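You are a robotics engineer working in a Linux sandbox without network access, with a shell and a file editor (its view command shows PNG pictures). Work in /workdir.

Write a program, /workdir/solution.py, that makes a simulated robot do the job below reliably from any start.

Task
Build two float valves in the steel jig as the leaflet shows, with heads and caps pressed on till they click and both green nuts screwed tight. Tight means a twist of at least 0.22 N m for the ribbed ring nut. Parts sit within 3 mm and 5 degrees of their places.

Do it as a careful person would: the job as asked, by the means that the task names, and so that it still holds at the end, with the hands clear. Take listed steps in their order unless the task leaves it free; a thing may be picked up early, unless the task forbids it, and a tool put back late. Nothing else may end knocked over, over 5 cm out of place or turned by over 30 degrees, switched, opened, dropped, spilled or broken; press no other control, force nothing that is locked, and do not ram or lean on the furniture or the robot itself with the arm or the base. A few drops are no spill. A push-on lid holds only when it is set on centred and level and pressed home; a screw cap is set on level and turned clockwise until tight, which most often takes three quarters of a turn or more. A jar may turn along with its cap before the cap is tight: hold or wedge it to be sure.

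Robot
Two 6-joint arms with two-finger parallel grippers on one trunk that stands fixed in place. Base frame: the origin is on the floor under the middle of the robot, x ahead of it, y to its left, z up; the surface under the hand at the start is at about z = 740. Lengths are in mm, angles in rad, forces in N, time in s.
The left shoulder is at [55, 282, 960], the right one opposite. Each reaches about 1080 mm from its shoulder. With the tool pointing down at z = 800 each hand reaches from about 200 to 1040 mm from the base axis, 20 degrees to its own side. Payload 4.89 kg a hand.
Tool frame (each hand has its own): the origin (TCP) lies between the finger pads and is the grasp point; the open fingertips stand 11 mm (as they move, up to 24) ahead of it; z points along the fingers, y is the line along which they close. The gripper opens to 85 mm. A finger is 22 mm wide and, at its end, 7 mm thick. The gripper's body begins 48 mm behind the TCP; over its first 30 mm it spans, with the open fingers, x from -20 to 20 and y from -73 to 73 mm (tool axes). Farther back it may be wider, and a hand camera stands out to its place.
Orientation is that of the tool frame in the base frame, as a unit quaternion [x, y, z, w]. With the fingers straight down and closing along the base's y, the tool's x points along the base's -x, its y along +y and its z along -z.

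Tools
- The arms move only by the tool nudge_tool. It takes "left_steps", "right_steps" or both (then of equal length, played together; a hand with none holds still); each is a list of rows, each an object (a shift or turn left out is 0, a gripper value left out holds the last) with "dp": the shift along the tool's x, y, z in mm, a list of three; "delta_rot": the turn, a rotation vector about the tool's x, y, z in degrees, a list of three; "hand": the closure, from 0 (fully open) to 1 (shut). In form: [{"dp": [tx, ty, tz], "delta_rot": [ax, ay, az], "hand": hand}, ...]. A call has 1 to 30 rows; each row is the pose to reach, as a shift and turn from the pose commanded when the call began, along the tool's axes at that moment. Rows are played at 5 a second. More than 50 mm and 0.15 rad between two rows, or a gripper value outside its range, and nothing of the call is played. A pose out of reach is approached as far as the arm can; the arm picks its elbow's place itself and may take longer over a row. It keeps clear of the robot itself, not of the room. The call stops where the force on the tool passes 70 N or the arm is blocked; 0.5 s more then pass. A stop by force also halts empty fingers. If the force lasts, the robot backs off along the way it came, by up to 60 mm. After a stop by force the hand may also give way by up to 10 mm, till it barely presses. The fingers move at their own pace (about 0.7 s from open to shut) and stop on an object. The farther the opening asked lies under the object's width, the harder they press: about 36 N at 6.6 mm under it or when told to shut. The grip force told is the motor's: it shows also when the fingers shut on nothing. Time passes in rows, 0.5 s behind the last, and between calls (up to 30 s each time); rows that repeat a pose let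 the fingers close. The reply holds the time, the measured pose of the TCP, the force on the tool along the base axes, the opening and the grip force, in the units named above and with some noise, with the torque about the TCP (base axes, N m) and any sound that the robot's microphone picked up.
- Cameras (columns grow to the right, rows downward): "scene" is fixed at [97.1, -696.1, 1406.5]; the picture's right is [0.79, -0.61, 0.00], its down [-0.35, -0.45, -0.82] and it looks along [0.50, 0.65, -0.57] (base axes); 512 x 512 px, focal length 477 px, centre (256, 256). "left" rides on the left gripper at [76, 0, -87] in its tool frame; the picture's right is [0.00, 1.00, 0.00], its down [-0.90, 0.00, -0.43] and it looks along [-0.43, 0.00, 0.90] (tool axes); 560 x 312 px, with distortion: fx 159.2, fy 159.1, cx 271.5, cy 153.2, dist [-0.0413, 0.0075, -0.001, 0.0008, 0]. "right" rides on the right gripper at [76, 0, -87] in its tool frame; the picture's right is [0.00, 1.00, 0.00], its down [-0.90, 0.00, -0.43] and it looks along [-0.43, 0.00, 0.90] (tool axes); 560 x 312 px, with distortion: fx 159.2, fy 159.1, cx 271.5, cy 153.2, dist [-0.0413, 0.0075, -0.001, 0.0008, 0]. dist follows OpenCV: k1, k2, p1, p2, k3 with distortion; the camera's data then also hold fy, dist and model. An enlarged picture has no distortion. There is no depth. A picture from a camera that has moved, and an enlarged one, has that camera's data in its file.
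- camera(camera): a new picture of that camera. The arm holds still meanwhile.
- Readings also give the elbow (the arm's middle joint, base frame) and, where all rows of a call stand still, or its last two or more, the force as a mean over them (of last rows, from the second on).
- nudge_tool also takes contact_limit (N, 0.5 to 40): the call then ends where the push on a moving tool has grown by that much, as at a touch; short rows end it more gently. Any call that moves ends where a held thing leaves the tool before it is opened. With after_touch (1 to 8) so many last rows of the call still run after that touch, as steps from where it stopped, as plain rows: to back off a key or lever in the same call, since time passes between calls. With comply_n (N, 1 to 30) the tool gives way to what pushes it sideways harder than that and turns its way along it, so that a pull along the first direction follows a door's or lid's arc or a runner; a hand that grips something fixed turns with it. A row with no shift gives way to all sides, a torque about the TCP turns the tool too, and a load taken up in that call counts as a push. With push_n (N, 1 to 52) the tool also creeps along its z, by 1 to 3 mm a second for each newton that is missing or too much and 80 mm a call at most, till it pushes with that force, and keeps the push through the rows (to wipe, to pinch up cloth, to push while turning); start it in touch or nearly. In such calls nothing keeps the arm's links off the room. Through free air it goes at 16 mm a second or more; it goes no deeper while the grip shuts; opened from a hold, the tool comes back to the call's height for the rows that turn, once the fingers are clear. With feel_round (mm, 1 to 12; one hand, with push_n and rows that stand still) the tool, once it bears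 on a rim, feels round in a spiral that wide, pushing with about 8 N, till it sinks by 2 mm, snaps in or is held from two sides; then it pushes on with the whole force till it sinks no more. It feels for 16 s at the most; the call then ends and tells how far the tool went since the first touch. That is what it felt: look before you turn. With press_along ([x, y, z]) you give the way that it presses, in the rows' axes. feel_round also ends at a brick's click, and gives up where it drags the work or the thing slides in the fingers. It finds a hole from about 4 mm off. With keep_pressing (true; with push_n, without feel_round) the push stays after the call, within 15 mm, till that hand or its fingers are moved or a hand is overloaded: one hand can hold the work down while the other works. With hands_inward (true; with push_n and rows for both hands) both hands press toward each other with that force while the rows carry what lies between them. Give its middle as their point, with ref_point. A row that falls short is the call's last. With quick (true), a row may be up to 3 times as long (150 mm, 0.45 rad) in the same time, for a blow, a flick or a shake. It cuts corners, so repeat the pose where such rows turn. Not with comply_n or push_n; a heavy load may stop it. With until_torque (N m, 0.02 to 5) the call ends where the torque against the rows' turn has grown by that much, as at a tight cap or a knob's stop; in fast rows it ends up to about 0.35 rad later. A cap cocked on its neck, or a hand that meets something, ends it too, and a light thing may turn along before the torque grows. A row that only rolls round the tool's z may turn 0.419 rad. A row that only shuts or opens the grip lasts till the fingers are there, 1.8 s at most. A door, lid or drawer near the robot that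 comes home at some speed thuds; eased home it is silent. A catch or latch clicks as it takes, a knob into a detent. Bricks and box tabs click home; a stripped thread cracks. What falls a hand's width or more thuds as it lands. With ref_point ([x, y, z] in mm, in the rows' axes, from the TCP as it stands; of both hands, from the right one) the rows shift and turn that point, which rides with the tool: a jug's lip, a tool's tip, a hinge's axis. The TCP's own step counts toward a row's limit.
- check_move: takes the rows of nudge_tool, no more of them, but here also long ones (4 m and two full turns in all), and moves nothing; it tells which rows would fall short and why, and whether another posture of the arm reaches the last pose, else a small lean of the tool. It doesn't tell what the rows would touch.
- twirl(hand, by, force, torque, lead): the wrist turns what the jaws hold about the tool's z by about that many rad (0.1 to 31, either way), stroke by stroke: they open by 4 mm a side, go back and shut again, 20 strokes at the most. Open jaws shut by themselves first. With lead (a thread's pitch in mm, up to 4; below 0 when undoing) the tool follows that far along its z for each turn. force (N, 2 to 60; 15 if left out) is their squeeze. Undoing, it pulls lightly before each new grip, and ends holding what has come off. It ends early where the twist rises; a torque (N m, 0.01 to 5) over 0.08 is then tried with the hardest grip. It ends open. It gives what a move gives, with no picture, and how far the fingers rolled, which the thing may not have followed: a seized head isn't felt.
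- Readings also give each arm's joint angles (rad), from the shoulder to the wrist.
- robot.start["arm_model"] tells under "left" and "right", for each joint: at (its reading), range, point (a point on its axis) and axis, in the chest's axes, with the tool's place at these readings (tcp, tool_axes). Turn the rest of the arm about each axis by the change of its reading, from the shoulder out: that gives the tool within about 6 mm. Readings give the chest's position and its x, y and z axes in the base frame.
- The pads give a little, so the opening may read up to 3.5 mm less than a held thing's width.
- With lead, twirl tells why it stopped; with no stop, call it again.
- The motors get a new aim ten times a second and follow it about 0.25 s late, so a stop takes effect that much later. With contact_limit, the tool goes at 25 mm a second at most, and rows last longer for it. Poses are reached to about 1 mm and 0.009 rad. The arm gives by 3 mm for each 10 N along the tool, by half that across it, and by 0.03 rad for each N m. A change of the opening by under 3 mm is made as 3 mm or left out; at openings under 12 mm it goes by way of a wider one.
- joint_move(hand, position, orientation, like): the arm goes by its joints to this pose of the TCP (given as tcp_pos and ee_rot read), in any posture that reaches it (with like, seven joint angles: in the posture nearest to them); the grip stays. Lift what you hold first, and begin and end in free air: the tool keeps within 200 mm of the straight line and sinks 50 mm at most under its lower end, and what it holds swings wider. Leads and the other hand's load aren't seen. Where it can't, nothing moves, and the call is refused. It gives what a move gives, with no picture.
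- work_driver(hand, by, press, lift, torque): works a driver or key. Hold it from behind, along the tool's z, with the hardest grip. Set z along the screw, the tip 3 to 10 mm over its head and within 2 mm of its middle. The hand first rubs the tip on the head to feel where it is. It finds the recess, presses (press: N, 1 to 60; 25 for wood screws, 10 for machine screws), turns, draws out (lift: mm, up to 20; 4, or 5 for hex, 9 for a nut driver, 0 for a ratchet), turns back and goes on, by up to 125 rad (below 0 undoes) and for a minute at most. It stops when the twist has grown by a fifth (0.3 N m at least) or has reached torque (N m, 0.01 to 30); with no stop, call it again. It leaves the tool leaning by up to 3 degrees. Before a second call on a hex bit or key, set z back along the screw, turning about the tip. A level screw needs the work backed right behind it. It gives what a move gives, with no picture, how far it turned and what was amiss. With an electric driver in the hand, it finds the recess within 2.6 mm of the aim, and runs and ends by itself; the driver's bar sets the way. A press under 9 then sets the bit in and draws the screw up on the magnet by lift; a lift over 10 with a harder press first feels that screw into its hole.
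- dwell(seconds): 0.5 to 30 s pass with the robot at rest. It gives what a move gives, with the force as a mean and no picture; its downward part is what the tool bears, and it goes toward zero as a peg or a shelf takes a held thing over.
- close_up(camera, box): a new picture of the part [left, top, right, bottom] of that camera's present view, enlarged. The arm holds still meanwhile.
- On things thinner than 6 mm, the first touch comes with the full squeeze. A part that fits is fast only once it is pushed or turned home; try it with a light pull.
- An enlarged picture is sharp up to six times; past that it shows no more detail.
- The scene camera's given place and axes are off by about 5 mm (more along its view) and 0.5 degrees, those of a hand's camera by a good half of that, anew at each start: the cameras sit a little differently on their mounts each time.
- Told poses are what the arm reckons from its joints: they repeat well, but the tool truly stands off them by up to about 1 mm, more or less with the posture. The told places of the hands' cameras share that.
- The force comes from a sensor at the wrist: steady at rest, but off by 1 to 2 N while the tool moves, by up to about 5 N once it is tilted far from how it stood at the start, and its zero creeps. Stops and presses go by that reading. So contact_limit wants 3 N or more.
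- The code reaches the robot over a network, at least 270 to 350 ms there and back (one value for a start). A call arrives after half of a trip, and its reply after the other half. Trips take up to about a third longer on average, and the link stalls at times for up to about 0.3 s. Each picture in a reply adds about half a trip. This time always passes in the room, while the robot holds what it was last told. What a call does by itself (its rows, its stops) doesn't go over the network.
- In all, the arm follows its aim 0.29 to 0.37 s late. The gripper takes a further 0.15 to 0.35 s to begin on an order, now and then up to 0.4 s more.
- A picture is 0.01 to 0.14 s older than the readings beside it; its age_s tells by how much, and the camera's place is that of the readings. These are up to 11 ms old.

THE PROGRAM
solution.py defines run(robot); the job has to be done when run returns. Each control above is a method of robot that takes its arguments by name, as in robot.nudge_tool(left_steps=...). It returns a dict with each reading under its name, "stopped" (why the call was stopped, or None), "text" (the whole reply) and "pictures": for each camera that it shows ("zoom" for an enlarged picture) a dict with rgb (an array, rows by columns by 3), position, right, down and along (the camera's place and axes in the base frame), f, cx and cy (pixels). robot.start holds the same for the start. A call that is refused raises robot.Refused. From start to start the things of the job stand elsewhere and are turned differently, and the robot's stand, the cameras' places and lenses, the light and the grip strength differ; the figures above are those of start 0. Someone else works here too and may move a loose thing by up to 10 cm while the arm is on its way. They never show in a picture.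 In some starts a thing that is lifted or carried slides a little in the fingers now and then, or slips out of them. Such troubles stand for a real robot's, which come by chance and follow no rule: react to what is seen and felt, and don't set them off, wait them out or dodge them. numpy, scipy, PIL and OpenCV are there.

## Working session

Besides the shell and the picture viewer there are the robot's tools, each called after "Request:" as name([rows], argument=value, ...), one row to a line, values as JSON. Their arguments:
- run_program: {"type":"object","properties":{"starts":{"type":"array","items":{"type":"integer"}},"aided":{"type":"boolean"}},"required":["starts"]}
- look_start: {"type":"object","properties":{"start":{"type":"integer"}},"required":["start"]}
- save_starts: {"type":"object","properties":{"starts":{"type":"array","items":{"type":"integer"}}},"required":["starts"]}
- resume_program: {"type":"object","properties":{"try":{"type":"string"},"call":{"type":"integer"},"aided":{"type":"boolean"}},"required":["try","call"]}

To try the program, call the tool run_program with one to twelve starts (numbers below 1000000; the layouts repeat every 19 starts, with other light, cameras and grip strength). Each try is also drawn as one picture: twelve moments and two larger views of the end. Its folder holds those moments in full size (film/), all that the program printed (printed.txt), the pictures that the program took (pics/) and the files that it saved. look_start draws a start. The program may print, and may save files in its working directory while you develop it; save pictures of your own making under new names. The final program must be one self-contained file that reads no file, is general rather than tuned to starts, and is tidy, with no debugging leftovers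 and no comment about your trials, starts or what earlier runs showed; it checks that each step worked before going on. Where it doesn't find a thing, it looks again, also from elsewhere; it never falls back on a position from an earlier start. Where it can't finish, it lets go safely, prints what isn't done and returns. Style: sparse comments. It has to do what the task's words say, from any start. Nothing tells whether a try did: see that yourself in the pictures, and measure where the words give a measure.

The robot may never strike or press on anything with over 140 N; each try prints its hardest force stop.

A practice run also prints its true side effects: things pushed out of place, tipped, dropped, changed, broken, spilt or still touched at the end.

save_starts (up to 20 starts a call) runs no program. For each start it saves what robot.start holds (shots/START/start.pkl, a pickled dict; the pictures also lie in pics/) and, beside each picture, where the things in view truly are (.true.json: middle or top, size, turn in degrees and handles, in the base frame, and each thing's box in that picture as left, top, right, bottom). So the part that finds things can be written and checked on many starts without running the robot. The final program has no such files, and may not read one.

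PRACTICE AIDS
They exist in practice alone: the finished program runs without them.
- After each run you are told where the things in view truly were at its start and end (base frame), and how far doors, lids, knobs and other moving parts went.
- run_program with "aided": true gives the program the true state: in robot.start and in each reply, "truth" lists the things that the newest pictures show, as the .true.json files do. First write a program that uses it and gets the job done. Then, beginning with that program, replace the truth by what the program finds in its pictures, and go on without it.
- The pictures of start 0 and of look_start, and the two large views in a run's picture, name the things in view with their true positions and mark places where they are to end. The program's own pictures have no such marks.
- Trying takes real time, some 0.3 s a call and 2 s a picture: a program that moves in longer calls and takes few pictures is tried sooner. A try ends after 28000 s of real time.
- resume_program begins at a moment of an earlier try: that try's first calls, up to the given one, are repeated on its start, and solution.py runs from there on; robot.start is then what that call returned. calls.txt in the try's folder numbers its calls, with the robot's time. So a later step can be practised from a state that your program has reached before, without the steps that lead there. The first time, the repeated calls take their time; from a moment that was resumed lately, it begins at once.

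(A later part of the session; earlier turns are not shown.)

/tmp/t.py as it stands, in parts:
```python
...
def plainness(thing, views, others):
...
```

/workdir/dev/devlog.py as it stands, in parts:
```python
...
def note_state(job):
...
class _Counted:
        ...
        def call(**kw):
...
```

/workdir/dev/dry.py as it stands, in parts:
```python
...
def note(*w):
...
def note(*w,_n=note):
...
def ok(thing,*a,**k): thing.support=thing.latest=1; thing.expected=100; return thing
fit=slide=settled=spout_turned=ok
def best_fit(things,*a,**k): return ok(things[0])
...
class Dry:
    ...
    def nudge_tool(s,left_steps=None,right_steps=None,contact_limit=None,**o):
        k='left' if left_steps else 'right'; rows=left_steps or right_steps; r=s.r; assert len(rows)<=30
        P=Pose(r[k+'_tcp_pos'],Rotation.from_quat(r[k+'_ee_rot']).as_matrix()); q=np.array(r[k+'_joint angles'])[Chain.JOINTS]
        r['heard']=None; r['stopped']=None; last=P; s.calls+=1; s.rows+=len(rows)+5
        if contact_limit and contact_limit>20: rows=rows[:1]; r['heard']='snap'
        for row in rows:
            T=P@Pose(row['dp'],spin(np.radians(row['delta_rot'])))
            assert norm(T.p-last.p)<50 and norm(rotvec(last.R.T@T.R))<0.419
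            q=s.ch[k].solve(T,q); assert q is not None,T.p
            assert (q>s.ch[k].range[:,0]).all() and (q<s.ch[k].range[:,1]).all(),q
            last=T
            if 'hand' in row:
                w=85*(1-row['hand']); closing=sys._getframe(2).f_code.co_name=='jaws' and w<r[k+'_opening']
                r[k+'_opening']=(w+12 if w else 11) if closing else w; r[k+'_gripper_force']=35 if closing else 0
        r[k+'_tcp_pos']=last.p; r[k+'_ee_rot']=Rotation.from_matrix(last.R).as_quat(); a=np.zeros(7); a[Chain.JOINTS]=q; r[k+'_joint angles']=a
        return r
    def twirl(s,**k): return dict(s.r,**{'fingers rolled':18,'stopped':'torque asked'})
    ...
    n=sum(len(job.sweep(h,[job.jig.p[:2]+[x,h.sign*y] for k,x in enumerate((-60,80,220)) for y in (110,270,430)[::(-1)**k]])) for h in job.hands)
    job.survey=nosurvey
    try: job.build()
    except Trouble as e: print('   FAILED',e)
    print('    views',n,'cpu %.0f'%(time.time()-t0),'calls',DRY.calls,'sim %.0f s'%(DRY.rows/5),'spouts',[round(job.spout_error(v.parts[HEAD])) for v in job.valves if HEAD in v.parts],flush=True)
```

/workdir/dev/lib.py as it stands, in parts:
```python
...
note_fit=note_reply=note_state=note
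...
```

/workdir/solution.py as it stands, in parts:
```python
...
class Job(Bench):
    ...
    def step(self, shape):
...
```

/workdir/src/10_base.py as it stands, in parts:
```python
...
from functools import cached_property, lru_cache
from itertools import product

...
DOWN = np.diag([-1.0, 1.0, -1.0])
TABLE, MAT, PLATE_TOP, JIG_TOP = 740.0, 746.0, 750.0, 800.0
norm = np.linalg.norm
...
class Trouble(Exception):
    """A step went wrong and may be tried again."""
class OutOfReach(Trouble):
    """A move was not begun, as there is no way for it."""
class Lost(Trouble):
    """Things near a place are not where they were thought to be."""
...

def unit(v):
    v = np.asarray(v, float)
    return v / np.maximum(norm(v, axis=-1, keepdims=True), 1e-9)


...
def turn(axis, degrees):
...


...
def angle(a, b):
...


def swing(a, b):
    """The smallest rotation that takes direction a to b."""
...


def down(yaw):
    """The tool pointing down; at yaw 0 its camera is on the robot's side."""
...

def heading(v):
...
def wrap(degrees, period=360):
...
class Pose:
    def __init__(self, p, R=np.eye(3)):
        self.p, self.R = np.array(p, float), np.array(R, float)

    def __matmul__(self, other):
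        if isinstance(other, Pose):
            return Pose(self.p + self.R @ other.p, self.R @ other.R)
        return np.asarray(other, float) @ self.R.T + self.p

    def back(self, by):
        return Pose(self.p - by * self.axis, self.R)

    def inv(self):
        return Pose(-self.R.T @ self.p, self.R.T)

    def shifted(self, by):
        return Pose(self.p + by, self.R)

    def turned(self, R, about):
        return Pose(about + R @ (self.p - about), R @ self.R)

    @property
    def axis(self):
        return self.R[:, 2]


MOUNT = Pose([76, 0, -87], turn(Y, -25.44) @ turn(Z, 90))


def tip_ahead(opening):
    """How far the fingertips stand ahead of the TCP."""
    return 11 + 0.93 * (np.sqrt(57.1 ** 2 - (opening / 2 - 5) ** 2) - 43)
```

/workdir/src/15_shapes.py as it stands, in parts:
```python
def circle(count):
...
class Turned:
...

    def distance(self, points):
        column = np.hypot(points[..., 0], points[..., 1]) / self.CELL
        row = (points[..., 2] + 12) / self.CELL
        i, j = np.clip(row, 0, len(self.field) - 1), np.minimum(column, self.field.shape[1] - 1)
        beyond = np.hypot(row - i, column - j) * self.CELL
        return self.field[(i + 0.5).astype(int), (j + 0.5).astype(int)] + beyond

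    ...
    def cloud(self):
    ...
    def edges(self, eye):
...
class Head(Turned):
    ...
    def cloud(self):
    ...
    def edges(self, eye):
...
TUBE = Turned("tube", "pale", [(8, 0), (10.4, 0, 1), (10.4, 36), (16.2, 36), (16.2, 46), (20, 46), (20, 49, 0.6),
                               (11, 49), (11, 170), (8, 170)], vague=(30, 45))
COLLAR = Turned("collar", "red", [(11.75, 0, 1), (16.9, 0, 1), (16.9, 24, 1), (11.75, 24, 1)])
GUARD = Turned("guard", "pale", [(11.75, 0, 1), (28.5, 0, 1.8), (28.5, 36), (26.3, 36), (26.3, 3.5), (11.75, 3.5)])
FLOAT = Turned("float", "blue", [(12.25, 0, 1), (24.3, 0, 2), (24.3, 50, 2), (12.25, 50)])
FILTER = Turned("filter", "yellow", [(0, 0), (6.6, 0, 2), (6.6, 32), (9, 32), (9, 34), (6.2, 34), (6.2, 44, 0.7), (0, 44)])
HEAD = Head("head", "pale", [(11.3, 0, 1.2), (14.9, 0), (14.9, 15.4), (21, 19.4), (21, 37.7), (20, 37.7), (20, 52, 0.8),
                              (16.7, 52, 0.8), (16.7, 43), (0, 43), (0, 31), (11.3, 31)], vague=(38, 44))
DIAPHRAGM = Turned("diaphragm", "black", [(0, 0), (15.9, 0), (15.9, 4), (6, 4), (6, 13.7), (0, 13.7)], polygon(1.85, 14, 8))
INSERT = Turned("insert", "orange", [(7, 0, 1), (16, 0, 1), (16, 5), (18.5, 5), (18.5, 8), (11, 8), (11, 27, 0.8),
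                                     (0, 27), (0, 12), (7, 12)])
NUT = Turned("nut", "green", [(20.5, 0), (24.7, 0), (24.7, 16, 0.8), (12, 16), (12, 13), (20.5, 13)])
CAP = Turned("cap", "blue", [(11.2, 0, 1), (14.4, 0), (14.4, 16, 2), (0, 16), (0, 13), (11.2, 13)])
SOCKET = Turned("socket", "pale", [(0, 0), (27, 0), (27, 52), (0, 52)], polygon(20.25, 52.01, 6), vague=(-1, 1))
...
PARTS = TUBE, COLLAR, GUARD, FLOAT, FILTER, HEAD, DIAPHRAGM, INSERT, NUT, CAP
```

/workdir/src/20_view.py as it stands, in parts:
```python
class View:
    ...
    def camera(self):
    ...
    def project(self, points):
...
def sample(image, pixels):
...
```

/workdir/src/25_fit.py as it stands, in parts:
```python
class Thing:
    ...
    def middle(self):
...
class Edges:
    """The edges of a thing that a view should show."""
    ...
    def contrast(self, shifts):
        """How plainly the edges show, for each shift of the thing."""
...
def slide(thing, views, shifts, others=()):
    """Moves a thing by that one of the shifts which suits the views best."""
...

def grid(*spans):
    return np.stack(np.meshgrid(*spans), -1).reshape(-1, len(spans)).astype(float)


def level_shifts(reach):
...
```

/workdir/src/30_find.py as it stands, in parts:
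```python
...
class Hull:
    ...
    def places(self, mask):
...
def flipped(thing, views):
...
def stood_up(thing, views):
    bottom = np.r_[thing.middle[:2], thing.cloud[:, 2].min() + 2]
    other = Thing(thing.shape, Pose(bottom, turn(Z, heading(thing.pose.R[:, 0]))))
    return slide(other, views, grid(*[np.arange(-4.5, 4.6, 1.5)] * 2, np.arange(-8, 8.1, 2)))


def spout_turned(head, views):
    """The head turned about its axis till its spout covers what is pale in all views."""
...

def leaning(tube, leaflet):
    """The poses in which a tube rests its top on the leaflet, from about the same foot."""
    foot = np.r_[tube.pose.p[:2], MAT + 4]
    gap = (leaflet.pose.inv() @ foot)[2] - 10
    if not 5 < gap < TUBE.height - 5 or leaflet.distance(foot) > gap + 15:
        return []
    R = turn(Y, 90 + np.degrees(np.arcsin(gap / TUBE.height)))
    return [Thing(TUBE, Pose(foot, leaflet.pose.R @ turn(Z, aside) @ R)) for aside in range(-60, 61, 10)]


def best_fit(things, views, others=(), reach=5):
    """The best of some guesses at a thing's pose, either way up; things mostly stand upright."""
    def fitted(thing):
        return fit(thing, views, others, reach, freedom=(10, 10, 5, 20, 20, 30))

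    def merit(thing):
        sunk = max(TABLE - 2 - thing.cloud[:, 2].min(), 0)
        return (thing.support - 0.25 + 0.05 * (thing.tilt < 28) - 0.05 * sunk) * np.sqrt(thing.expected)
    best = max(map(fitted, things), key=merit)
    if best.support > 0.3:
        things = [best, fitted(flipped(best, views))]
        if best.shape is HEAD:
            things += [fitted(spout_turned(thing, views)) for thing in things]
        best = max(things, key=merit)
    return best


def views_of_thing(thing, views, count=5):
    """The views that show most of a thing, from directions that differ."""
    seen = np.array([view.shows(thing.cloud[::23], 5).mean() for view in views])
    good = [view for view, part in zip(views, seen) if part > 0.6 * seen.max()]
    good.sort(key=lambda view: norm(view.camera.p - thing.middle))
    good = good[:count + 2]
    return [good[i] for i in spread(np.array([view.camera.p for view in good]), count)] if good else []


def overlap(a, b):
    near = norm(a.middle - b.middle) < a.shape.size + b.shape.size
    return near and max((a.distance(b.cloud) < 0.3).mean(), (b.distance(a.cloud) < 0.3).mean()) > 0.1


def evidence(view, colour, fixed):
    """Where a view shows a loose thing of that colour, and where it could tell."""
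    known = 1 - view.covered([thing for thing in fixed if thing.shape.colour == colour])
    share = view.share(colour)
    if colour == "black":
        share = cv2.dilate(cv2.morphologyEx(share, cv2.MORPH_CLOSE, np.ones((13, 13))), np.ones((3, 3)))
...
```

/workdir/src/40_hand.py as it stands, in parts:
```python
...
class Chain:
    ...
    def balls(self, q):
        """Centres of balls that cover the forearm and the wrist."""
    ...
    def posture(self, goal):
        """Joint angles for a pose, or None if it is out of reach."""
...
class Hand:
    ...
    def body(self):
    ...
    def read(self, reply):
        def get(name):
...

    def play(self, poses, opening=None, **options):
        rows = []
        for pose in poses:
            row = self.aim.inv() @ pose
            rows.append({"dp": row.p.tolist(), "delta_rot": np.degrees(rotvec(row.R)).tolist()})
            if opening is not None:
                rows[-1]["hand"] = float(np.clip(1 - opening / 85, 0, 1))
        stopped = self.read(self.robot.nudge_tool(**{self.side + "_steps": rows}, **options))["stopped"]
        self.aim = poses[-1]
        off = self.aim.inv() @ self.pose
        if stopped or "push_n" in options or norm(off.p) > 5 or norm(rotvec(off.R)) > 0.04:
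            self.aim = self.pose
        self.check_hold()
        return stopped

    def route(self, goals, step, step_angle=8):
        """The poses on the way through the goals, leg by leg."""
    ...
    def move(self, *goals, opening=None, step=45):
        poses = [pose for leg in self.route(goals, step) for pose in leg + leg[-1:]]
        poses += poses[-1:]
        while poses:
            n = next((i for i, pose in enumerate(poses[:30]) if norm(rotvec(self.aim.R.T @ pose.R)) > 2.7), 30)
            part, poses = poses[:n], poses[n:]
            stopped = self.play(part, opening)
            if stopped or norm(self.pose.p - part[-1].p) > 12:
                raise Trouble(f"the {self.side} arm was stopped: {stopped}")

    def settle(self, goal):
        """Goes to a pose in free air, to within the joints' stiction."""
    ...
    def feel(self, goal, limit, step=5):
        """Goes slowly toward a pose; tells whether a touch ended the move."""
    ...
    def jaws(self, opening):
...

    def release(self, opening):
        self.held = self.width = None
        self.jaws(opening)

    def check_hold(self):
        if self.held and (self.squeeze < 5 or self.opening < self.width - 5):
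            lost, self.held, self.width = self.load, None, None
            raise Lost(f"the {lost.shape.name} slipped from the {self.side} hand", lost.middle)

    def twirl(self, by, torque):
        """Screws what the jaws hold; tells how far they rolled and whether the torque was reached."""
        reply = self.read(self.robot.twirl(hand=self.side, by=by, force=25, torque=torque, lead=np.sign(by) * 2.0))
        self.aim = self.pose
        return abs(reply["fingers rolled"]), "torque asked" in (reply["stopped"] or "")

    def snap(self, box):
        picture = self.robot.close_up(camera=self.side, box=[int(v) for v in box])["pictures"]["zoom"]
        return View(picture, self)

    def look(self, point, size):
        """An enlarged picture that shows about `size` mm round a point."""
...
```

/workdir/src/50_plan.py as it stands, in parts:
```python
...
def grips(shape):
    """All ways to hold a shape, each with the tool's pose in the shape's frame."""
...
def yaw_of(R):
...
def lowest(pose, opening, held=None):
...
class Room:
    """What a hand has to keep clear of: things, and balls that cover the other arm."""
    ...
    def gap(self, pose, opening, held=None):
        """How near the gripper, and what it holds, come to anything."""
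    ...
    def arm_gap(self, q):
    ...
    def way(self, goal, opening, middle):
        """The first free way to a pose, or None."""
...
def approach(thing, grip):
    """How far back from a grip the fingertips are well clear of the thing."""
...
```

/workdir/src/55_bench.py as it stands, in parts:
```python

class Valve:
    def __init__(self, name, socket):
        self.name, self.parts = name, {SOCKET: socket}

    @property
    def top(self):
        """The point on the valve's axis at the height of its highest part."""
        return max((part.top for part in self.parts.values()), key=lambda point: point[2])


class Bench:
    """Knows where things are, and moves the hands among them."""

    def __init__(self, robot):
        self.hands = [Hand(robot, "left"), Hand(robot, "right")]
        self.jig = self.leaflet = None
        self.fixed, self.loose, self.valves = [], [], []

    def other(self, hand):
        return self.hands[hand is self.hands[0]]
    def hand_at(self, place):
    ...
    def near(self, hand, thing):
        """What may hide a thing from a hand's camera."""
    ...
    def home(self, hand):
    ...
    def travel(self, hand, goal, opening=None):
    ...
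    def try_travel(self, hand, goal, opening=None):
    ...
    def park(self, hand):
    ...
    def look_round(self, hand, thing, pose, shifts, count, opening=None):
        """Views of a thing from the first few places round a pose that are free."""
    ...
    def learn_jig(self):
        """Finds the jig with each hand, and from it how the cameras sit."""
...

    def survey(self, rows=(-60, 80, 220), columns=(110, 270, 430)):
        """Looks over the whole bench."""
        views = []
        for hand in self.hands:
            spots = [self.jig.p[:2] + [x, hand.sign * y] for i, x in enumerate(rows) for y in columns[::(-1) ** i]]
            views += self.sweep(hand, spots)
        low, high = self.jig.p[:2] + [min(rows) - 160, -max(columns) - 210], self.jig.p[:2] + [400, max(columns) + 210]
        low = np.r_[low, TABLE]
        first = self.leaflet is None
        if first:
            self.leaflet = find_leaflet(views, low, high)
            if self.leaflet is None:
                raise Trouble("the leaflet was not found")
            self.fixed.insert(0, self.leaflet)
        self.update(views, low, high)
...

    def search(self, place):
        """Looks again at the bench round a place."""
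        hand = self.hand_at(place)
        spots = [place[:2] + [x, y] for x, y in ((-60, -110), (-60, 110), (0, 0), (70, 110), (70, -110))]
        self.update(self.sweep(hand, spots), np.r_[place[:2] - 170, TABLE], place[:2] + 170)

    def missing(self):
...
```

View /tmp/a.png

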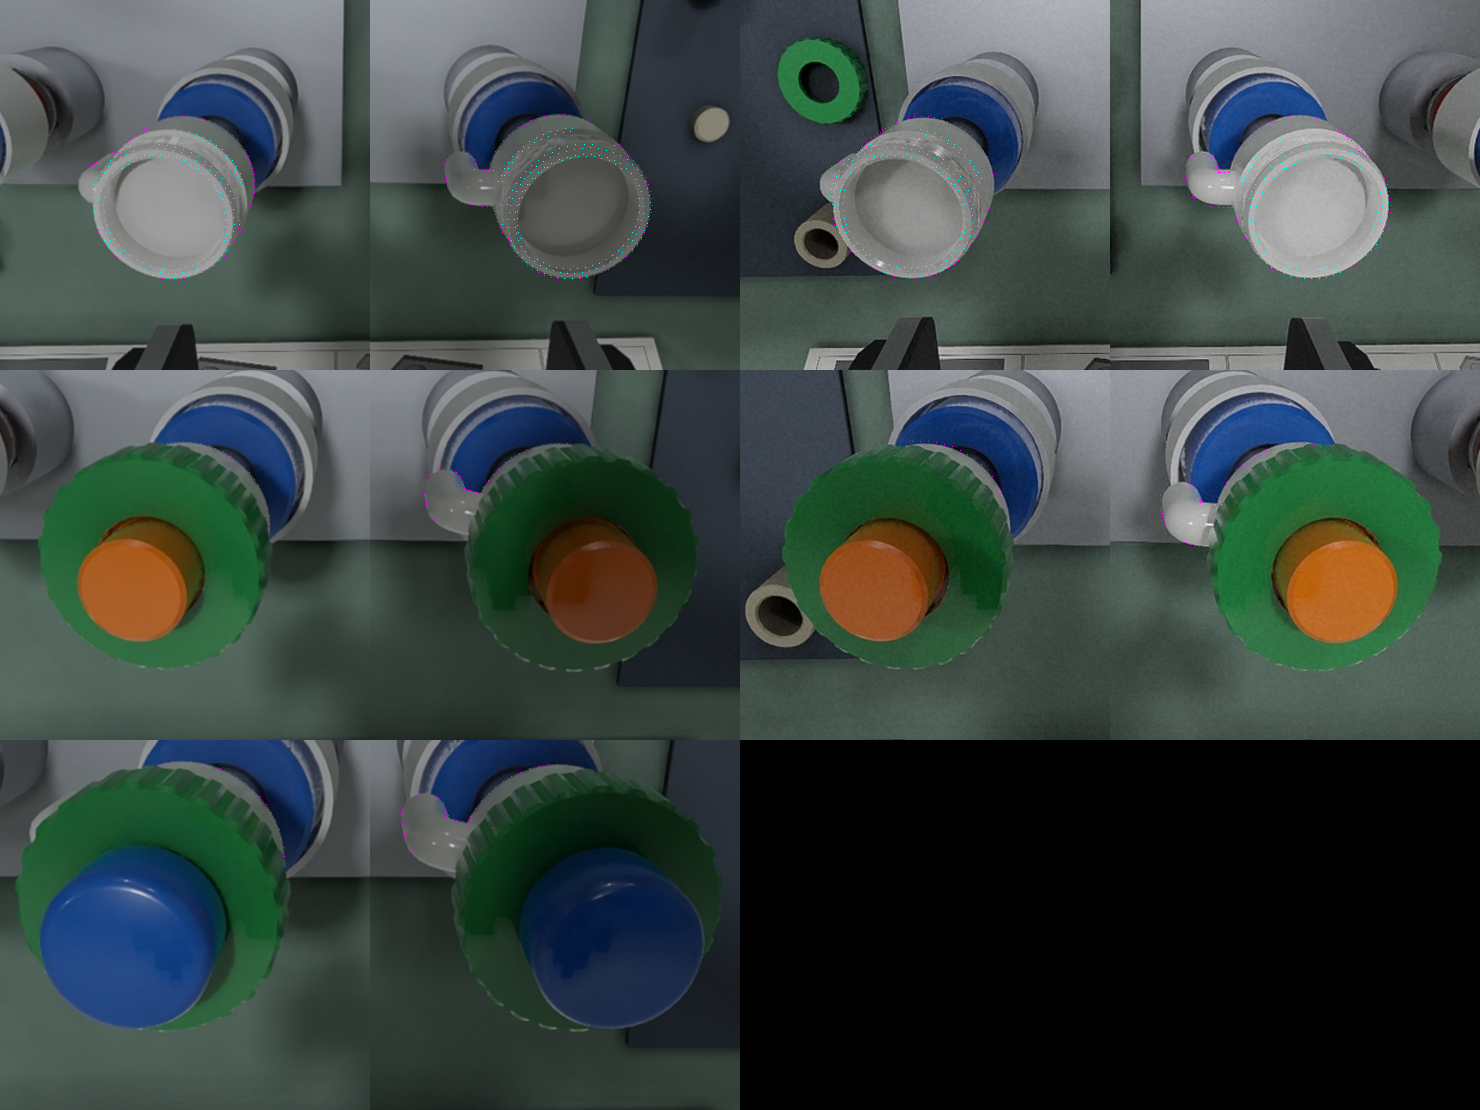

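```bash
cd /workdir && cp -r src /tmp/src_ctx4 && python - <<'E'
def sub(f,a,b):
    s=open(f).read(); assert s.count(a)==1,(f,a,s.count(a)); open(f,'w').write(s.replace(a,b))
sub('src/10_base.py','''def unit(v):''','''class Slipped(Lost):
    """A part has left the fingers."""

    def __init__(self, thing):
        super().__init__(f"the {thing.shape.name} slipped from the fingers", thing.middle)
        self.thing = thing


def unit(v):''')
sub('src/15_shapes.py','[(12.25, 0, 1), (24.3, 0, 2)','[(12.25, 0), (24.3, 0, 2)')
sub('src/25_fit.py','''def grid(*spans):''','''def plainness(thing, views, others, usual=0.6):
    """How much plainer than usual a thing's edges show, in sum."""
    seen = [Edges(thing, view, others) for view in views]
    return sum(edges.contrast(np.zeros((1, 3)))[0] - usual * len(edges) for edges in seen if len(edges))


def grid(*spans):''')
sub('src/25_fit.py','''    def distance(self, points):
        return self.shape.distance(self.pose.inv() @ points)
''','''    @property
    def yaw(self):
        return heading(self.pose.R[:, 0])

    def copy(self):
        return Thing(self.shape, self.pose)

    def stood_on(self, point):
        return Thing(self.shape, Pose(point, turn(Z, self.yaw)))

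    def distance(self, points):
        return self.shape.distance(self.pose.inv() @ points)
''')
sub('src/30_find.py','''    bottom = np.r_[thing.middle[:2], thing.cloud[:, 2].min() + 2]
    other = Thing(thing.shape, Pose(bottom, turn(Z, heading(thing.pose.R[:, 0]))))
''','''    other = thing.stood_on([*thing.middle[:2], thing.cloud[:, 2].min() + 2])
''')
sub('src/30_find.py','''def leaning(tube, leaflet):''','''def seam(ring, views):
    """How plainly a float's seam shows at its place, which is nearer to the top."""
    ridges, out = [], circle(120)
    for view in views:
        facing = out[out @ unit((ring.pose.inv() @ view.camera.p) * [1, 1, 0]) > 0.6] * FLOAT.radius
        tones = sample(view.tones, view.project(ring.pose @ (facing + np.arange(31, 36.5, 0.35)[:, None, None] * Z)))
        ridges.append(norm(tones[3:-3] - (tones[:-6] + tones[6:]) / 2, axis=-1).mean(1).max())
    return np.mean(ridges)


def leaning(tube, leaflet):''')
sub('src/30_find.py','''    best = max(map(fitted, things), key=merit)
    if best.support > 0.3:
        things = [best, fitted(flipped(best, views))]
        if best.shape is HEAD:
            things += [fitted(spout_turned(thing, views)) for thing in things]
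        best = max(things, key=merit)
    return best
''','''    best = max(map(fitted, things), key=merit)
    if best.support < 0.3:
        return best
    things = [best, fitted(flipped(best, views))]
    if best.shape is CAP:
        return max(things, key=lambda cap: plainness(cap, views, others) + 2 * len(views) * (cap.tilt < 28))
    if best.shape is FLOAT:
        return max(things, key=lambda ring: seam(ring, views) * (1 + (ring.tilt < 28)) * (ring.support > 0.3))
    if best.shape is HEAD:
        things += [fitted(spout_turned(thing, views)) for thing in things]
    return max(things, key=merit)


def find_again(thing, views, others):
    """A loose part near to where it was last seen; exactly upright on a level if the views agree."""
    best = best_fit([slide(thing.copy(), views, level_shifts(7), others), thing.copy()], views, others)
    if min(best.support, best.latest) < 0.58:
        leans = [Thing(thing.shape, thing.pose.turned(turn(axis, 150 / thing.shape.size + 4), thing.middle))
                 for axis in circle(6)]
        things = [slide(guess, views, level_shifts(12), others) for guess in [stood_up(thing, views), *leans]]
        best = best_fit([best, *things], views, others)
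    for level in (MAT, TABLE, PLATE_TOP, MAT + 6):
        if best.tilt < 12 and abs(best.pose.p[2] - level) < 2.5:
            other = fit(best.stood_on([*best.middle[:2], level]), views, others, 2.5, (3, 3, 0.5, 0.01, 0.01, 10))
            if other.support > best.support - 0.03:
                return other
    return best
''')
# hand
sub('src/40_hand.py','''    def play(self, poses, opening=None, **options):''','''    def call(self, control, **arguments):
        try:
            return getattr(self.robot, control)(**arguments)
        except self.robot.Refused as refusal:
            raise Trouble(f"the robot refused {control}: {refusal}") from None

    def play(self, poses, opening=None, **options):''')
sub('src/40_hand.py','''self.read(self.robot.nudge_tool(**{self.side + "_steps": rows}, **options))''','''self.read(self.call("nudge_tool", **{self.side + "_steps": rows}, **options))''')
sub('src/40_hand.py','''self.read(self.robot.twirl(hand=self.side,''','''self.read(self.call("twirl", hand=self.side,''')
sub('src/40_hand.py','''self.robot.close_up(camera=self.side,''','''self.call("close_up", camera=self.side,''')
sub('src/40_hand.py','''raise Trouble(f"the {self.side} arm was stopped: {stopped}")''','''raise Lost(f"the {self.side} arm was stopped: {stopped}", self.pose.p)''')
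sub('src/40_hand.py','''raise Lost(f"the {lost.shape.name} slipped from the {self.side} hand", lost.middle)''','''raise Slipped(lost)''')
sub('src/40_hand.py','''    def release(self, opening):''','''    def close_on(self, width):
        """Tells whether the fingers have met something of that width."""
        self.jaws(max(width - 12, 0))
        return abs(self.opening - width + 0.7) < 3 and self.squeeze > 5

    def release(self, opening):''')
sub('src/50_plan.py','''    return tip_ahead(grip.opening) - (grip.pose.inv() @ thing.shape.cloud)[:, 2].min() + 30 if grip.kind != "side" \\
        else grip.depth + thing.shape.radius + 30
''','''    if grip.kind == "side":
        return grip.depth + thing.shape.radius + 30
    return tip_ahead(grip.opening) - (grip.pose.inv() @ thing.shape.cloud)[:, 2].min() + 30


def centred(pose):
    """A part's pose in the tool after the pads have pushed its axis into the plane between them."""
    return Pose(pose.p * [1, 0, 1], swing(pose.axis, unit(pose.axis * [1, 0, 1])) @ pose.R)
''')
sub('src/55_bench.py','''

class Valve:''','''

# How far ahead of the jig and to each side of it the cameras look over the bench.
SURVEYS = [((-60, 80, 220), (110, 270, 430)), ((-200, 0, 150), (0, 190, 350, 520))]


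class Valve:''')
sub('src/55_bench.py','''        self.fixed, self.loose, self.valves = [], [], []
''','''        self.fixed, self.loose, self.valves = [], [], []
        self.surveys = cycle(SURVEYS)
''')
sub('src/10_base.py','from itertools import product','from itertools import cycle, product')
sub('src/55_bench.py','''    def survey(self, rows=(-60, 80, 220), columns=(110, 270, 430)):
        """Looks over the whole bench."""
        views = []
''','''    def survey(self):
        """Looks over the whole bench, each time from other places."""
        views, (rows, columns) = [], next(self.surveys)
''')
sub('src/55_bench.py','''        hand = self.hand_at(place)
        spots =''','''        hand = self.hand_at(place)
        if hand.held:
            hand = self.other(hand)
        spots =''')
E
cat > src/60_job.py <<'E'


STEREO = [(-20, 45, 0), (-20, -45, 0), (0, 0, 0), (25, 35, -10), (25, -35, -10), (0, 0, -40)]


class Picker(Bench):
    """Picks parts up, and passes them between the hands till one holds them by the top."""

    def __init__(self, robot):
        super().__init__(robot)
        self.failed = []

    def best_grip(self, hand, thing, room=None):
        def extra(grip, pose):
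            cost = sum(40 for R in self.failed if norm(pose.R - R) < 0.8)
            if thing.shape is HEAD and grip.kind == "top":
                cost += 0.004 * wrap(yaw_of(grip.pose.R) - 90) ** 2
            return cost
        return (room or self.room(hand, thing)).best_grip(thing, extra)

    def grip_on(self, hand, thing):
        grip = self.best_grip(hand, thing)[0]
        if grip is None:
            raise Lost(f"there is no way to grip the {thing.shape.name}", thing.middle)
        return grip

    def locate(self, hand, thing):
        """Measures a part from near by, on the bench or in the other hand, and returns the views."""
        grip = self.grip_on(hand, thing)
        above = (thing.pose @ grip.pose).back(approach(thing, grip) + 10)
        views, others = self.look_round(hand, thing, above, STEREO, 3, grip.opening), self.near(hand, thing)
        if thing in self.loose:
            seen = find_again(thing, views, others)
        else:
            seen = fit(slide(thing.copy(), views, level_shifts(3.6), others), views, others, 2.5, (3, 3, 3, 3, 3, 4))
        note_fit("locate", seen, views, others)
        if min(seen.support, seen.latest) > 0.42:
            thing.pose = seen.pose
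        elif thing in self.loose:
            raise Lost(f"the {thing.shape.name} has gone from its place", thing.middle)
        return views

    def take(self, hand, thing):
        """Looks at a part and closes the fingers on it."""
        views = self.locate(hand, thing)
        grip = self.grip_on(hand, thing)
        goal = thing.pose @ grip.pose
        note("grip", hand.side, thing.shape.name, grip.kind, grip.depth, grip.opening, goal.p, yaw_of(goal.R), angle(goal.axis, -Z))
        above = goal.back(approach(thing, grip))
        self.travel(hand, above, grip.opening)
        hand.settle(above)
        try:
            if hand.feel(goal, 8, 10) and norm(hand.pose.p - goal.p) > 3.5:
                self.failed.append(goal.R)
                raise Lost(f"the fingers met something at the {thing.shape.name}", thing.middle)
            views, others = views + [hand.look(thing.middle, min(2 * thing.shape.size + 20, 110))], self.near(hand, thing)
            fit(thing, views, others, reach=1.5, freedom=(1, 1, 1, 1, 1, 2))
            note_fit("take", thing, views, others)
            if thing.latest < 0.3 and thing in self.loose:
                raise Lost(f"the {thing.shape.name} has gone from between the fingers", thing.middle)
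            if not hand.close_on(grip.width):
                self.failed.append(goal.R)
                raise Lost(f"the fingers didn't close on the {thing.shape.name}", thing.middle)
        except Lost:
            note("opening", hand.opening)
            hand.jaws(grip.opening)
            hand.move(above, step=20)
            raise
        hand.held, hand.grip, hand.width = Thing(thing.shape, centred(hand.pose.inv() @ thing.pose)), grip, hand.opening

    def lift(self, hand):
        """Draws a part straight back till it is free."""
        room = self.room(hand)
        goals = [hand.aim.back(by) for by in range(45, 200, 15)]
        hand.move(next((goal for goal in goals if room.gap(goal, hand.opening, hand.held) > 8), goals[0]), step=15)

    def fetch(self, shape):
        """Picks up the handiest loose part of a shape, but first one that is perched on a valve."""
        if not any(thing.shape is shape for thing in self.loose):
            self.survey()
        options = []
        for thing in self.loose:
            if thing.shape is shape:
                hand = self.hand_at(thing.middle)
                cost = self.best_grip(hand, thing)[1]
                if cost == np.inf:
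                    hand = self.other(hand)
                    cost = self.best_grip(hand, thing)[1] + 50
                options.append((not any(valve.is_under(thing) for valve in self.valves), cost, hand, thing))
        if not options:
            raise Trouble(f"no {shape.name} was found")
        _, _, hand, thing = min(options, key=lambda option: option[:2])
        self.park(self.other(hand))
        try:
            self.take(hand, thing)
        except Lost:
            self.loose.remove(thing)
            raise
        self.loose.remove(thing)
        self.lift(hand)
        return hand

    def feel_hold(self, hand):
        """Finds how the part lies in the fingers now; it may have slid."""
        load = hand.load
        views = [hand.look(load.middle, 2 * load.shape.size + 25)]
        slide(load, views, np.outer(np.arange(-2, 14.1, 0.7), -Z))
        fit(load, views, reach=2.5, freedom=(0.6, 0.3, 4, 0.5, 2, 2), frame=hand.pose.R)
        note_fit("hold", load, views, [])
        note("in hand", hand.held.pose.p, (hand.pose.inv() @ load.pose).p, angle(load.pose.axis, hand.load.pose.axis))
        if load.support > 0.3:
            hand.held.pose = hand.pose.inv() @ load.pose

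    def offer(self, giver):
        """The pose in which one hand shows its part so that the other can take it from above."""
        taker, room, held = self.other(giver), self.room(giver), giver.held
        turns = [turn(Z, -giver.sign * yaw) @ turn(Y, pitch - 90) @ DOWN @ turn(Z, roll)
                 for yaw in (25, 45, 5, 65) for pitch in (0, 15, 30, -15) for roll in (0, 180, 90, -90)]
        tilts = np.array([angle(R @ held.pose.axis, Z) for R in turns]).round(-1)
        best, least = None, np.inf
        for i in np.argsort(tilts, kind="stable"):
            for x, y, z in ((-125, 0, 130), (-125, 50, 160), (-150, 0, 190)):
                pose = Pose(self.jig.p + [x, -giver.sign * y, z], turns[i])
                if least < 50 + 1.2 * tilts[i] or giver.chain.posture(pose.back(85)) is None:
                    continue
                q = giver.chain.posture(pose)
                if q is not None and min(room.gap(pose, giver.opening, held), room.arm_gap(q)) > 12:
                    shown = Room(taker, self.things() + [Thing(giver.body.shape, pose)], giver.chain.balls(q))
                    cost = self.best_grip(taker, Thing(held.shape, pose @ held.pose), shown)[1]
                    best, least = (pose, cost) if cost < least else (best, least)
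                    break
        if best is None:
            raise Trouble(f"the {held.shape.name} can't be handed over")
        return best

    def hand_over(self, giver):
        taker = self.other(giver)
        self.park(taker)
        self.travel(giver, self.offer(giver))
        self.feel_hold(giver)
        thing = giver.load
        try:
            self.take(taker, thing)
        except Lost as trouble:
            raise Trouble(str(trouble)) from None
        giver.release(giver.grip.opening)
        giver.move(giver.aim.back(giver.grip.depth + thing.shape.radius + 35), step=15)
        return taker

    def hold_by_top(self, shape):
        hand = next((hand for hand in self.hands if hand.held), None) or self.fetch(shape)
        for _ in range(3):
            if hand.grip.kind != "top":
                hand = self.hand_over(hand)
        if hand.grip.kind != "top":
            raise Trouble(f"the {shape.name} can't be turned upright")
        self.park(self.other(hand))
        return hand

    def set_down(self, hand):
        """Lays the held part on a free spot of the bench."""
        self.park(self.other(hand))
        room, axis = self.room(hand), DOWN @ hand.held.pose.axis
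        R = swing(axis, {"top": Z, "side": unit(axis * [1, 1, 0]), "bottom": -Z}[hand.grip.kind]) @ DOWN
        for x, y in product((-180, -230), (150, 260, 40, 370)):
            low = Pose(self.jig.p + [x, hand.sign * y, 0], R)
            low = low.shifted(Z * (TABLE - lowest(low, hand.opening, hand.held)))
            if room.gap(low, 85, hand.held) > 20 and self.try_travel(hand, low.shifted(Z * 30)):
                hand.feel(low.shifted(-Z * 3), 5)
                self.loose.append(hand.load)
                hand.release(hand.grip.opening)
                hand.move(hand.aim.back(60), step=15)
                return
        raise OutOfReach(f"there is no room to lay the {hand.held.shape.name} down")


# The height of each part's lower end in the finished valve, and the part that it goes onto.
SEATS = {TUBE: (757, SOCKET), COLLAR: (806, TUBE), GUARD: (830, TUBE), FLOAT: (833.5, TUBE), FILTER: (895, TUBE),
         HEAD: (909, TUBE), DIAPHRAGM: (952, HEAD), INSERT: (956, HEAD), NUT: (952, INSERT), CAP: (971, INSERT)}
# How far over its seat a part may come to rest before it is turned or pressed home.
SHORT = {TUBE: 10, HEAD: 14, NUT: 9, CAP: 13}
TIGHT = 0.35


class Job(Picker):
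    """Builds the valves, step by step."""

    def spout_error(self, head):
        return wrap(head.yaw - heading(-self.jig.R[:, 1]))

    def upright(self, hand, point, yaw):
        """The tool's pose that stands the held part on a point."""
        R = swing(down(yaw) @ hand.held.pose.axis, Z) @ down(yaw)
        return Pose(point - R @ hand.held.pose.p, R)

    def choose_valve(self, hand):
        """The nearest valve that lacks the held part, and the tool's turn over it."""
        shape, room = hand.held.shape, self.room(hand)
        wish = -self.spout_error(Thing(HEAD, Pose([0, 0, 0], DOWN) @ hand.held.pose)) if shape is HEAD else 0
        for valve in self.valves[::hand.sign]:
            for yaw in sorted(np.r_[wish, -120:121:30], key=lambda yaw: abs(wrap(yaw - wish))) if shape not in valve.parts else ():
                high, low = (self.upright(hand, valve.top + Z * z, yaw) for z in (25, 3))
                postures = [hand.chain.posture(pose) for pose in (high, low)]
                if all(q is not None and room.arm_gap(q) > 5 for q in postures) and room.gap(low, hand.grip.opening) > 3:
                    return valve, yaw
        raise OutOfReach(f"the {hand.side} hand can't bring the {shape.name} to its valve")

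    def aim_at(self, hand, valve, yaw):
        """Measures the held part and its mate, and stops just over the valve."""
        mate = valve.parts[SEATS[hand.held.shape][1]]
        end = Thing(CAP, Pose(mate.top - Z * 12))
        shifts = [(-45, 25, 0), (-45, -25, 0), (-10, 50, 0), (-10, -50, 0), (0, 0, 0)]
        views = self.look_round(hand, end if mate.shape is TUBE else mate, self.upright(hand, valve.top + Z * 25, yaw), shifts, 2)
        self.feel_hold(hand)
        others = self.near(hand, mate)
        seen = fit(mate.copy(), views, others, reach=2.5, freedom=(1.5, 1.5, 0.2, 0.3, 0.3, 2))
        note_fit("mate", seen, views, others)
        note("mate", mate.top, seen.top)
        if seen.support > 0.35:
            mate.pose = seen.pose
        hover = self.upright(hand, np.r_[mate.top[:2], valve.top[2] + 5], yaw)
        self.travel(hand, hover.shifted(Z * 15))
        hand.move(hover, step=15)
        hand.settle(hover)

    def set_on(self, hand, valve, yaw):
        """Lowers the held part onto a valve, as far as it goes lightly or the fingers can go."""
        shape, room = hand.held.shape, self.room(hand)
        for attempt in range(3):
            self.aim_at(hand, valve, yaw)
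            hover, seat = hand.aim, SEATS[shape][0]
            drop = next(z for z in np.arange(-2, 99.0)
                        if room.gap(hover.shifted(Z * (seat + z - hand.load.pose.p[2])), hand.width + 4) > 1.2 or z > 90)
            goal = hover.shifted(Z * (seat + drop - hand.load.pose.p[2]))
            enough = seat + max(SHORT.get(shape, 0), drop + 3, 2.5)
            hand.feel(goal, 10, 4)
            if hand.load.pose.p[2] > enough and attempt:
                hand.play([hand.aim] * 2, push_n=8, feel_round=4)
                hand.feel(Pose([*hand.aim.p[:2], goal.p[2]], hand.aim.R), 10, 4)
            note("set on", shape.name, valve.name, "bottom", hand.load.pose.p, "seat", seat, "drop", drop, hand.force)
            if hand.load.pose.p[2] <= enough and (shape is not TUBE or self.find_flats(hand)):
                return
            hand.move(Pose([*hand.aim.p[:2], hover.p[2] + 15], hand.aim.R), step=15)
        raise Trouble(f"the {shape.name} doesn't go onto the {valve.name} valve")

    def find_flats(self, hand):
        """Turns the tube under a light push till its hexagon sinks into the socket."""
        for _ in range(3):
            if hand.load.pose.p[2] > SEATS[TUBE][0] + 2.5:
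                free = hand.force[2]
                hand.play([hand.aim.shifted(-Z * 2.5)] * 3)
                for _ in range(14):
                    note("flats", hand.load.pose.p[2], hand.force[2] - free)
                    if hand.force[2] - free < 3:
                        break
                    hand.play([hand.aim.turned(turn(Z, 5), hand.load.top)] * 2)
                else:
                    return False
                hand.feel(hand.aim.shifted(-Z * 10), 8, 2)
        return hand.load.pose.p[2] <= SEATS[TUBE][0] + 2.5

    def press(self, hand, valve):
        """Presses the held part till it clicks, at need once more with the shut fingertips."""
        top = hand.load.top
        for force in (25, 38):
            if "snap" not in hand.sounds:
                hand.feel(hand.aim.shifted(-Z * 28), force, 1)
        self.let_go(hand, valve)
        if "snap" not in hand.sounds:
            hand.move(Pose(top + Z * (tip_ahead(0) + 6), hand.aim.R), opening=0, step=5)
            hand.feel(hand.aim.shifted(-Z * 35), 40, 1)
            self.let_go(hand, valve)
        return "snap" in hand.sounds

    def screw(self, hand, valve):
        """Screws the nut tight while the other hand keeps the head from turning; undoes it if it jams."""
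        helper, head = self.other(hand), valve.parts[HEAD]
        hold = Pose([*head.top[:2], 926] - 7 * self.jig.R[:, 1], self.jig.R @ turn(Y, -80) @ DOWN).back(9.6)
        rolled, tight = 0, False
        self.travel(helper, hold.back(70), 70)
        helper.settle(hold.back(70))
        if not helper.feel(hold, 8, 10) and helper.close_on(56):
            hand.held = None
            while not tight and rolled < 40:
                by, tight = hand.twirl(12, TIGHT)
                rolled += max(by, 1)
                note("twirl", by, tight, hand.pose.p, hand.torque * 100, helper.opening)
            tight = tight and rolled > 11
            if not tight:
                hand.twirl(-min(rolled + 4, 25), 1)
        helper.jaws(70)
        helper.move(hold.back(70), step=15)
        self.park(helper)
        self.let_go(hand, valve)
        return tight

    def let_go(self, hand, valve):
        hand.release(hand.width + 4 if hand.width else hand.opening)
        hand.move(Pose([*hand.aim.p[:2], max(valve.top[2] + 50, hand.aim.p[2] + 45)], hand.aim.R), step=15)

    def fasten(self, hand, valve):
        """Makes the part fast in its own way, lets go of it and tells whether it holds."""
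        if hand.held.shape in (HEAD, CAP):
            return self.press(hand, valve)
        if hand.held.shape is NUT:
            return self.screw(hand, valve)
        self.let_go(hand, valve)
        return True

    def inspect(self, hand, valve, thing):
        """Looks for a loose part on a valve, moves it to where it is seen and tells whether that is its seat."""
        seat, mate = SEATS[thing.shape][0], valve.parts[SEATS[thing.shape][1]]
        above = Pose([*mate.top[:2], max(valve.top[2], thing.top[2]) + 55], DOWN)
        rises, views = np.outer(np.arange(0, max(thing.pose.p[2] - seat, 0) + 6), Z), []
        for shifts in (STEREO, STEREO[2:]):
            seated = thing.stood_on([*mate.top[:2], seat])
            views += self.look_round(hand, seated, above, shifts, 2, 60)
            others = [other for other in self.near(hand, seated) if other is not thing]
            free = fit(slide(seated.copy(), views, rises, others), views, others, 4, (3, 3, 4, 8, 8, 20))
            fit(seated, views, others, reach=2.5, freedom=(2, 2, 0.15, 0.3, 0.3, 10))
            note_fit("inspect", seated, views, others)
            note("inspect", thing.shape.name, valve.name, seated.pose.p - [*mate.top[:2], seat], seated.support, "free", free.middle - seated.middle, free.tilt, free.support)
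            if seated.support > max(0.35, free.support - 0.1) and norm(seated.top[:2] - mate.top[:2]) < 3.5:
                thing.pose = seated.stood_on([*seated.top[:2], seat]).pose
                return True
        if free.support < 0.4:
            self.loose.remove(thing)
            raise Lost(f"the {thing.shape.name} isn't on the {valve.name} valve", valve.top)
        thing.pose = free.pose
        return False

    def read_spout(self, hand, valve):
        """Measures how far a valve's spout is turned from its way."""
        head, views = valve.parts[HEAD], []
        for yaw in (90, 0, -90):
            above = Pose([*head.top[:2], valve.top[2] + 45], down(yaw))
            views += self.look_round(hand, head, above, [(15, 35, 0), (15, -35, 0)] + STEREO, 2, 62)
            others = self.near(hand, head)
            turns = [Thing(HEAD, Pose(head.pose.p, turn(Z, roll))) for roll in np.arange(0, 360, 4)]
            scores = np.array([plainness(guess, views, others, 0.45) for guess in turns])
            seen = fit(turns[scores.argmax()], views, others, reach=1.5, freedom=(1, 1, 0.3, 0.3, 0.3, 10))
            rival = scores[np.abs(wrap(4 * (np.arange(90) - scores.argmax()))) > 15].max()
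            note_fit("spout", seen, views, others)
            note("spout", valve.name, self.spout_error(seen), "lead", scores.max() - rival)
            if scores.max() > rival + 10:
                head.pose = seen.stood_on([*seen.top[:2], SEATS[HEAD][0]]).pose
                return self.spout_error(head)
        raise Trouble(f"the spout of the {valve.name} valve isn't seen")

    def aim_spout(self, valve):
        """Swivels a valve's head from above till its spout points to the right, as in the leaflet."""
        hand, knob = self.hand_at(valve.top), valve.parts.get(NUT, valve.parts[HEAD])
        grip = grips(knob.shape)[0]
        self.park(self.other(hand))
        for _ in range(5):
            error = self.read_spout(hand, valve)
            if abs(error) < 1.8:
                return
            point = np.r_[valve.parts[HEAD].top[:2], knob.pose.p[2] + grip.pose.p[2]]
            start = Pose(point, down(error / 2))
            self.travel(hand, start.back(50), grip.opening)
            hand.settle(start.back(50))
            if not hand.feel(start, 8, 10) and hand.close_on(grip.width):
                rows = hand.route([Pose(point, down(-error / 2))], 10, 4)[0]
                hand.play(rows + rows[-1:] * 2, until_torque=0.2)
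                note("swivel", error, hand.torque * 100, hand.force)
            hand.release(grip.opening)
            self.let_go(hand, valve)
        raise Trouble(f"the spout of the {valve.name} valve doesn't stay in its direction")

    def add(self, shape):
        """Adds one part to a valve that lacks it."""
        hand = self.hold_by_top(shape)
        valve, yaw = self.choose_valve(hand)
        hand.sounds.clear()
        try:
            self.set_on(hand, valve, yaw)
            thing = hand.load
            fast = self.fasten(hand, valve)
        except Slipped as slip:
            if not valve.is_under(slip.thing):
                raise
            thing, fast = slip.thing, shape not in SHORT
            self.let_go(hand, valve)
        self.loose.append(thing)
        seated = self.inspect(hand, valve, thing)
        if not fast or not seated and shape not in (HEAD, NUT, CAP):
            raise Trouble(f"the {shape.name} doesn't sit right on the {valve.name} valve")
        self.loose.remove(thing)
        valve.parts[shape] = thing
        self.failed.clear()

    def persist(self, step, *arguments):
        """Does a step; after a trouble it looks round or takes a new hold, and tries again."""
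        trouble = None
        for attempt in range(6):
            note_state(self)
            try:
                for hand in self.hands:
                    if hand.held and attempt and attempt % 2 == 0:
                        self.set_down(hand)
                if isinstance(trouble, Lost):
                    self.search(trouble.place)
                return step(*arguments)
            except Trouble as error:
                note("TROUBLE", error)
                trouble = error
        raise trouble

    def build(self):
        if not self.jig:
            self.learn_jig()
            self.persist(self.survey)
        for shape in PARTS:
            while not all(shape in valve.parts for valve in self.valves):
                self.persist(self.add, shape)
            if shape in (HEAD, CAP):
                for valve in self.valves:
                    self.persist(self.aim_spout, valve)

    def clear_away(self):
        for hand in self.hands:
            if hand.held:
                self.set_down(hand)
        for hand in self.hands:
            self.park(hand)


def run(robot):
    job = Job(robot)
    try:
        job.build()
        print("Both valves are built.")
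    except Trouble as trouble:
        print(f"The job isn't done: {trouble}.")
        for valve in job.valves:
            lacking = [shape.name for shape in PARTS if shape not in valve.parts]
            print(f"The {valve.name} valve lacks: {', '.join(lacking) or 'no part'}.")
    try:
        if job.valves:
            job.persist(job.clear_away)
    except Trouble as trouble:
        print(f"The hands aren't clear: {trouble}.")
E
python - <<'E'
def sub(f,a,b):
    s=open(f).read(); assert s.count(a)==1,(f,a,s.count(a)); open(f,'w').write(s.replace(a,b))
sub('/workdir/src/55_bench.py','''key=lambda point: point[2])
''','''key=lambda point: point[2])

    def is_under(self, thing):
        return norm((thing.middle - self.top)[:2]) < 25 and thing.top[2] > JIG_TOP
''')
sub('/workdir/dev/dry.py','fit=slide=settled=spout_turned=ok','fit=slide=find_again=spout_turned=ok\ndef plainness(t,*a): return -abs(wrap(t.yaw-SP[0]))*2\nSP=[-90]')
sub('/workdir/dev/dry.py','    width=0\n','    width=0; Refused=KeyError\n')
sub('/workdir/dev/dry.py',"closing=sys._getframe(2).f_code.co_name=='jaws'","closing=sys._getframe(3).f_code.co_name=='jaws'")
sub('/workdir/dev/dry.py',"    job.survey=nosurvey\n","""    job.survey=nosurvey
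    _rs=job.read_spout; cnt=[0]
    def rs(h,v,_rs=_rs,cnt=cnt):
        cnt[0]+=1; SP[0]=-102 if cnt[0]%2 else -90; return _rs(h,v)
    job.read_spout=rs
""")
E
cat dev/dryall.sh; python dev/dry.py 0 17 8
```

```text
cd /workdir; export OMP_NUM_THREADS=1 OPENBLAS_NUM_THREADS=1; python dev/dry.py 0 1 2 3 4 5 6 7 8 > /tmp/o1 2>&1 & python dev/dry.py 9 10 11 12 13 14 15 16 17 18 > /tmp/o2 2>&1; wait; cat /tmp/o1 /tmp/o2
layout 0 [610. -40. 800.]
    TROUBLE the spout of the left valve doesn't stay in its direction
    TROUBLE the spout of the left valve doesn't stay in its direction
    TROUBLE the spout of the left valve doesn't stay in its direction
    TROUBLE the spout of the left valve doesn't stay in its direction
    TROUBLE the spout of the left valve doesn't stay in its direction
    TROUBLE the spout of the left valve doesn't stay in its direction
   FAILED the spout of the left valve doesn't stay in its direction
    views 18 cpu 10 calls 493 sim 1064 s spouts [-2, 0]
layout 17 [660.  10. 800.]
    grip left tube side 9 35 [797.04 558.23 772.27] 89 6
    grip right tube side 9 35 [811.62 -74.99 771.18] 96 4
    grip left head side 10 53 [707.11 170.55 779.49] -39 7
    TROUBLE the spout of the left valve doesn't stay in its direction
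    TROUBLE the spout of the left valve doesn't stay in its direction
    TROUBLE the spout of the left valve doesn't stay in its direction
    TROUBLE the spout of the left valve doesn't stay in its direction
    TROUBLE the spout of the left valve doesn't stay in its direction
    TROUBLE the spout of the left valve doesn't stay in its direction
   FAILED the spout of the left valve doesn't stay in its direction
    views 18 cpu 13 calls 525 sim 1152 s spouts [-2, 0]
layout 8 [660. -90. 800.]
    grip left filter side 6 26 [701.79  47.16 767.59] -90 4
    TROUBLE the spout of the left valve doesn't stay in its direction
    TROUBLE the spout of the left valve doesn't stay in its direction
    TROUBLE the spout of the left valve doesn't stay in its direction
    TROUBLE the spout of the left valve doesn't stay in its direction
    TROUBLE the spout of the left valve doesn't stay in its direction
    TROUBLE the spout of the left valve doesn't stay in its direction
   FAILED the spout of the left valve doesn't stay in its direction
    views 18 cpu 12 calls 502 sim 1091 s spouts [-2, 0]
```

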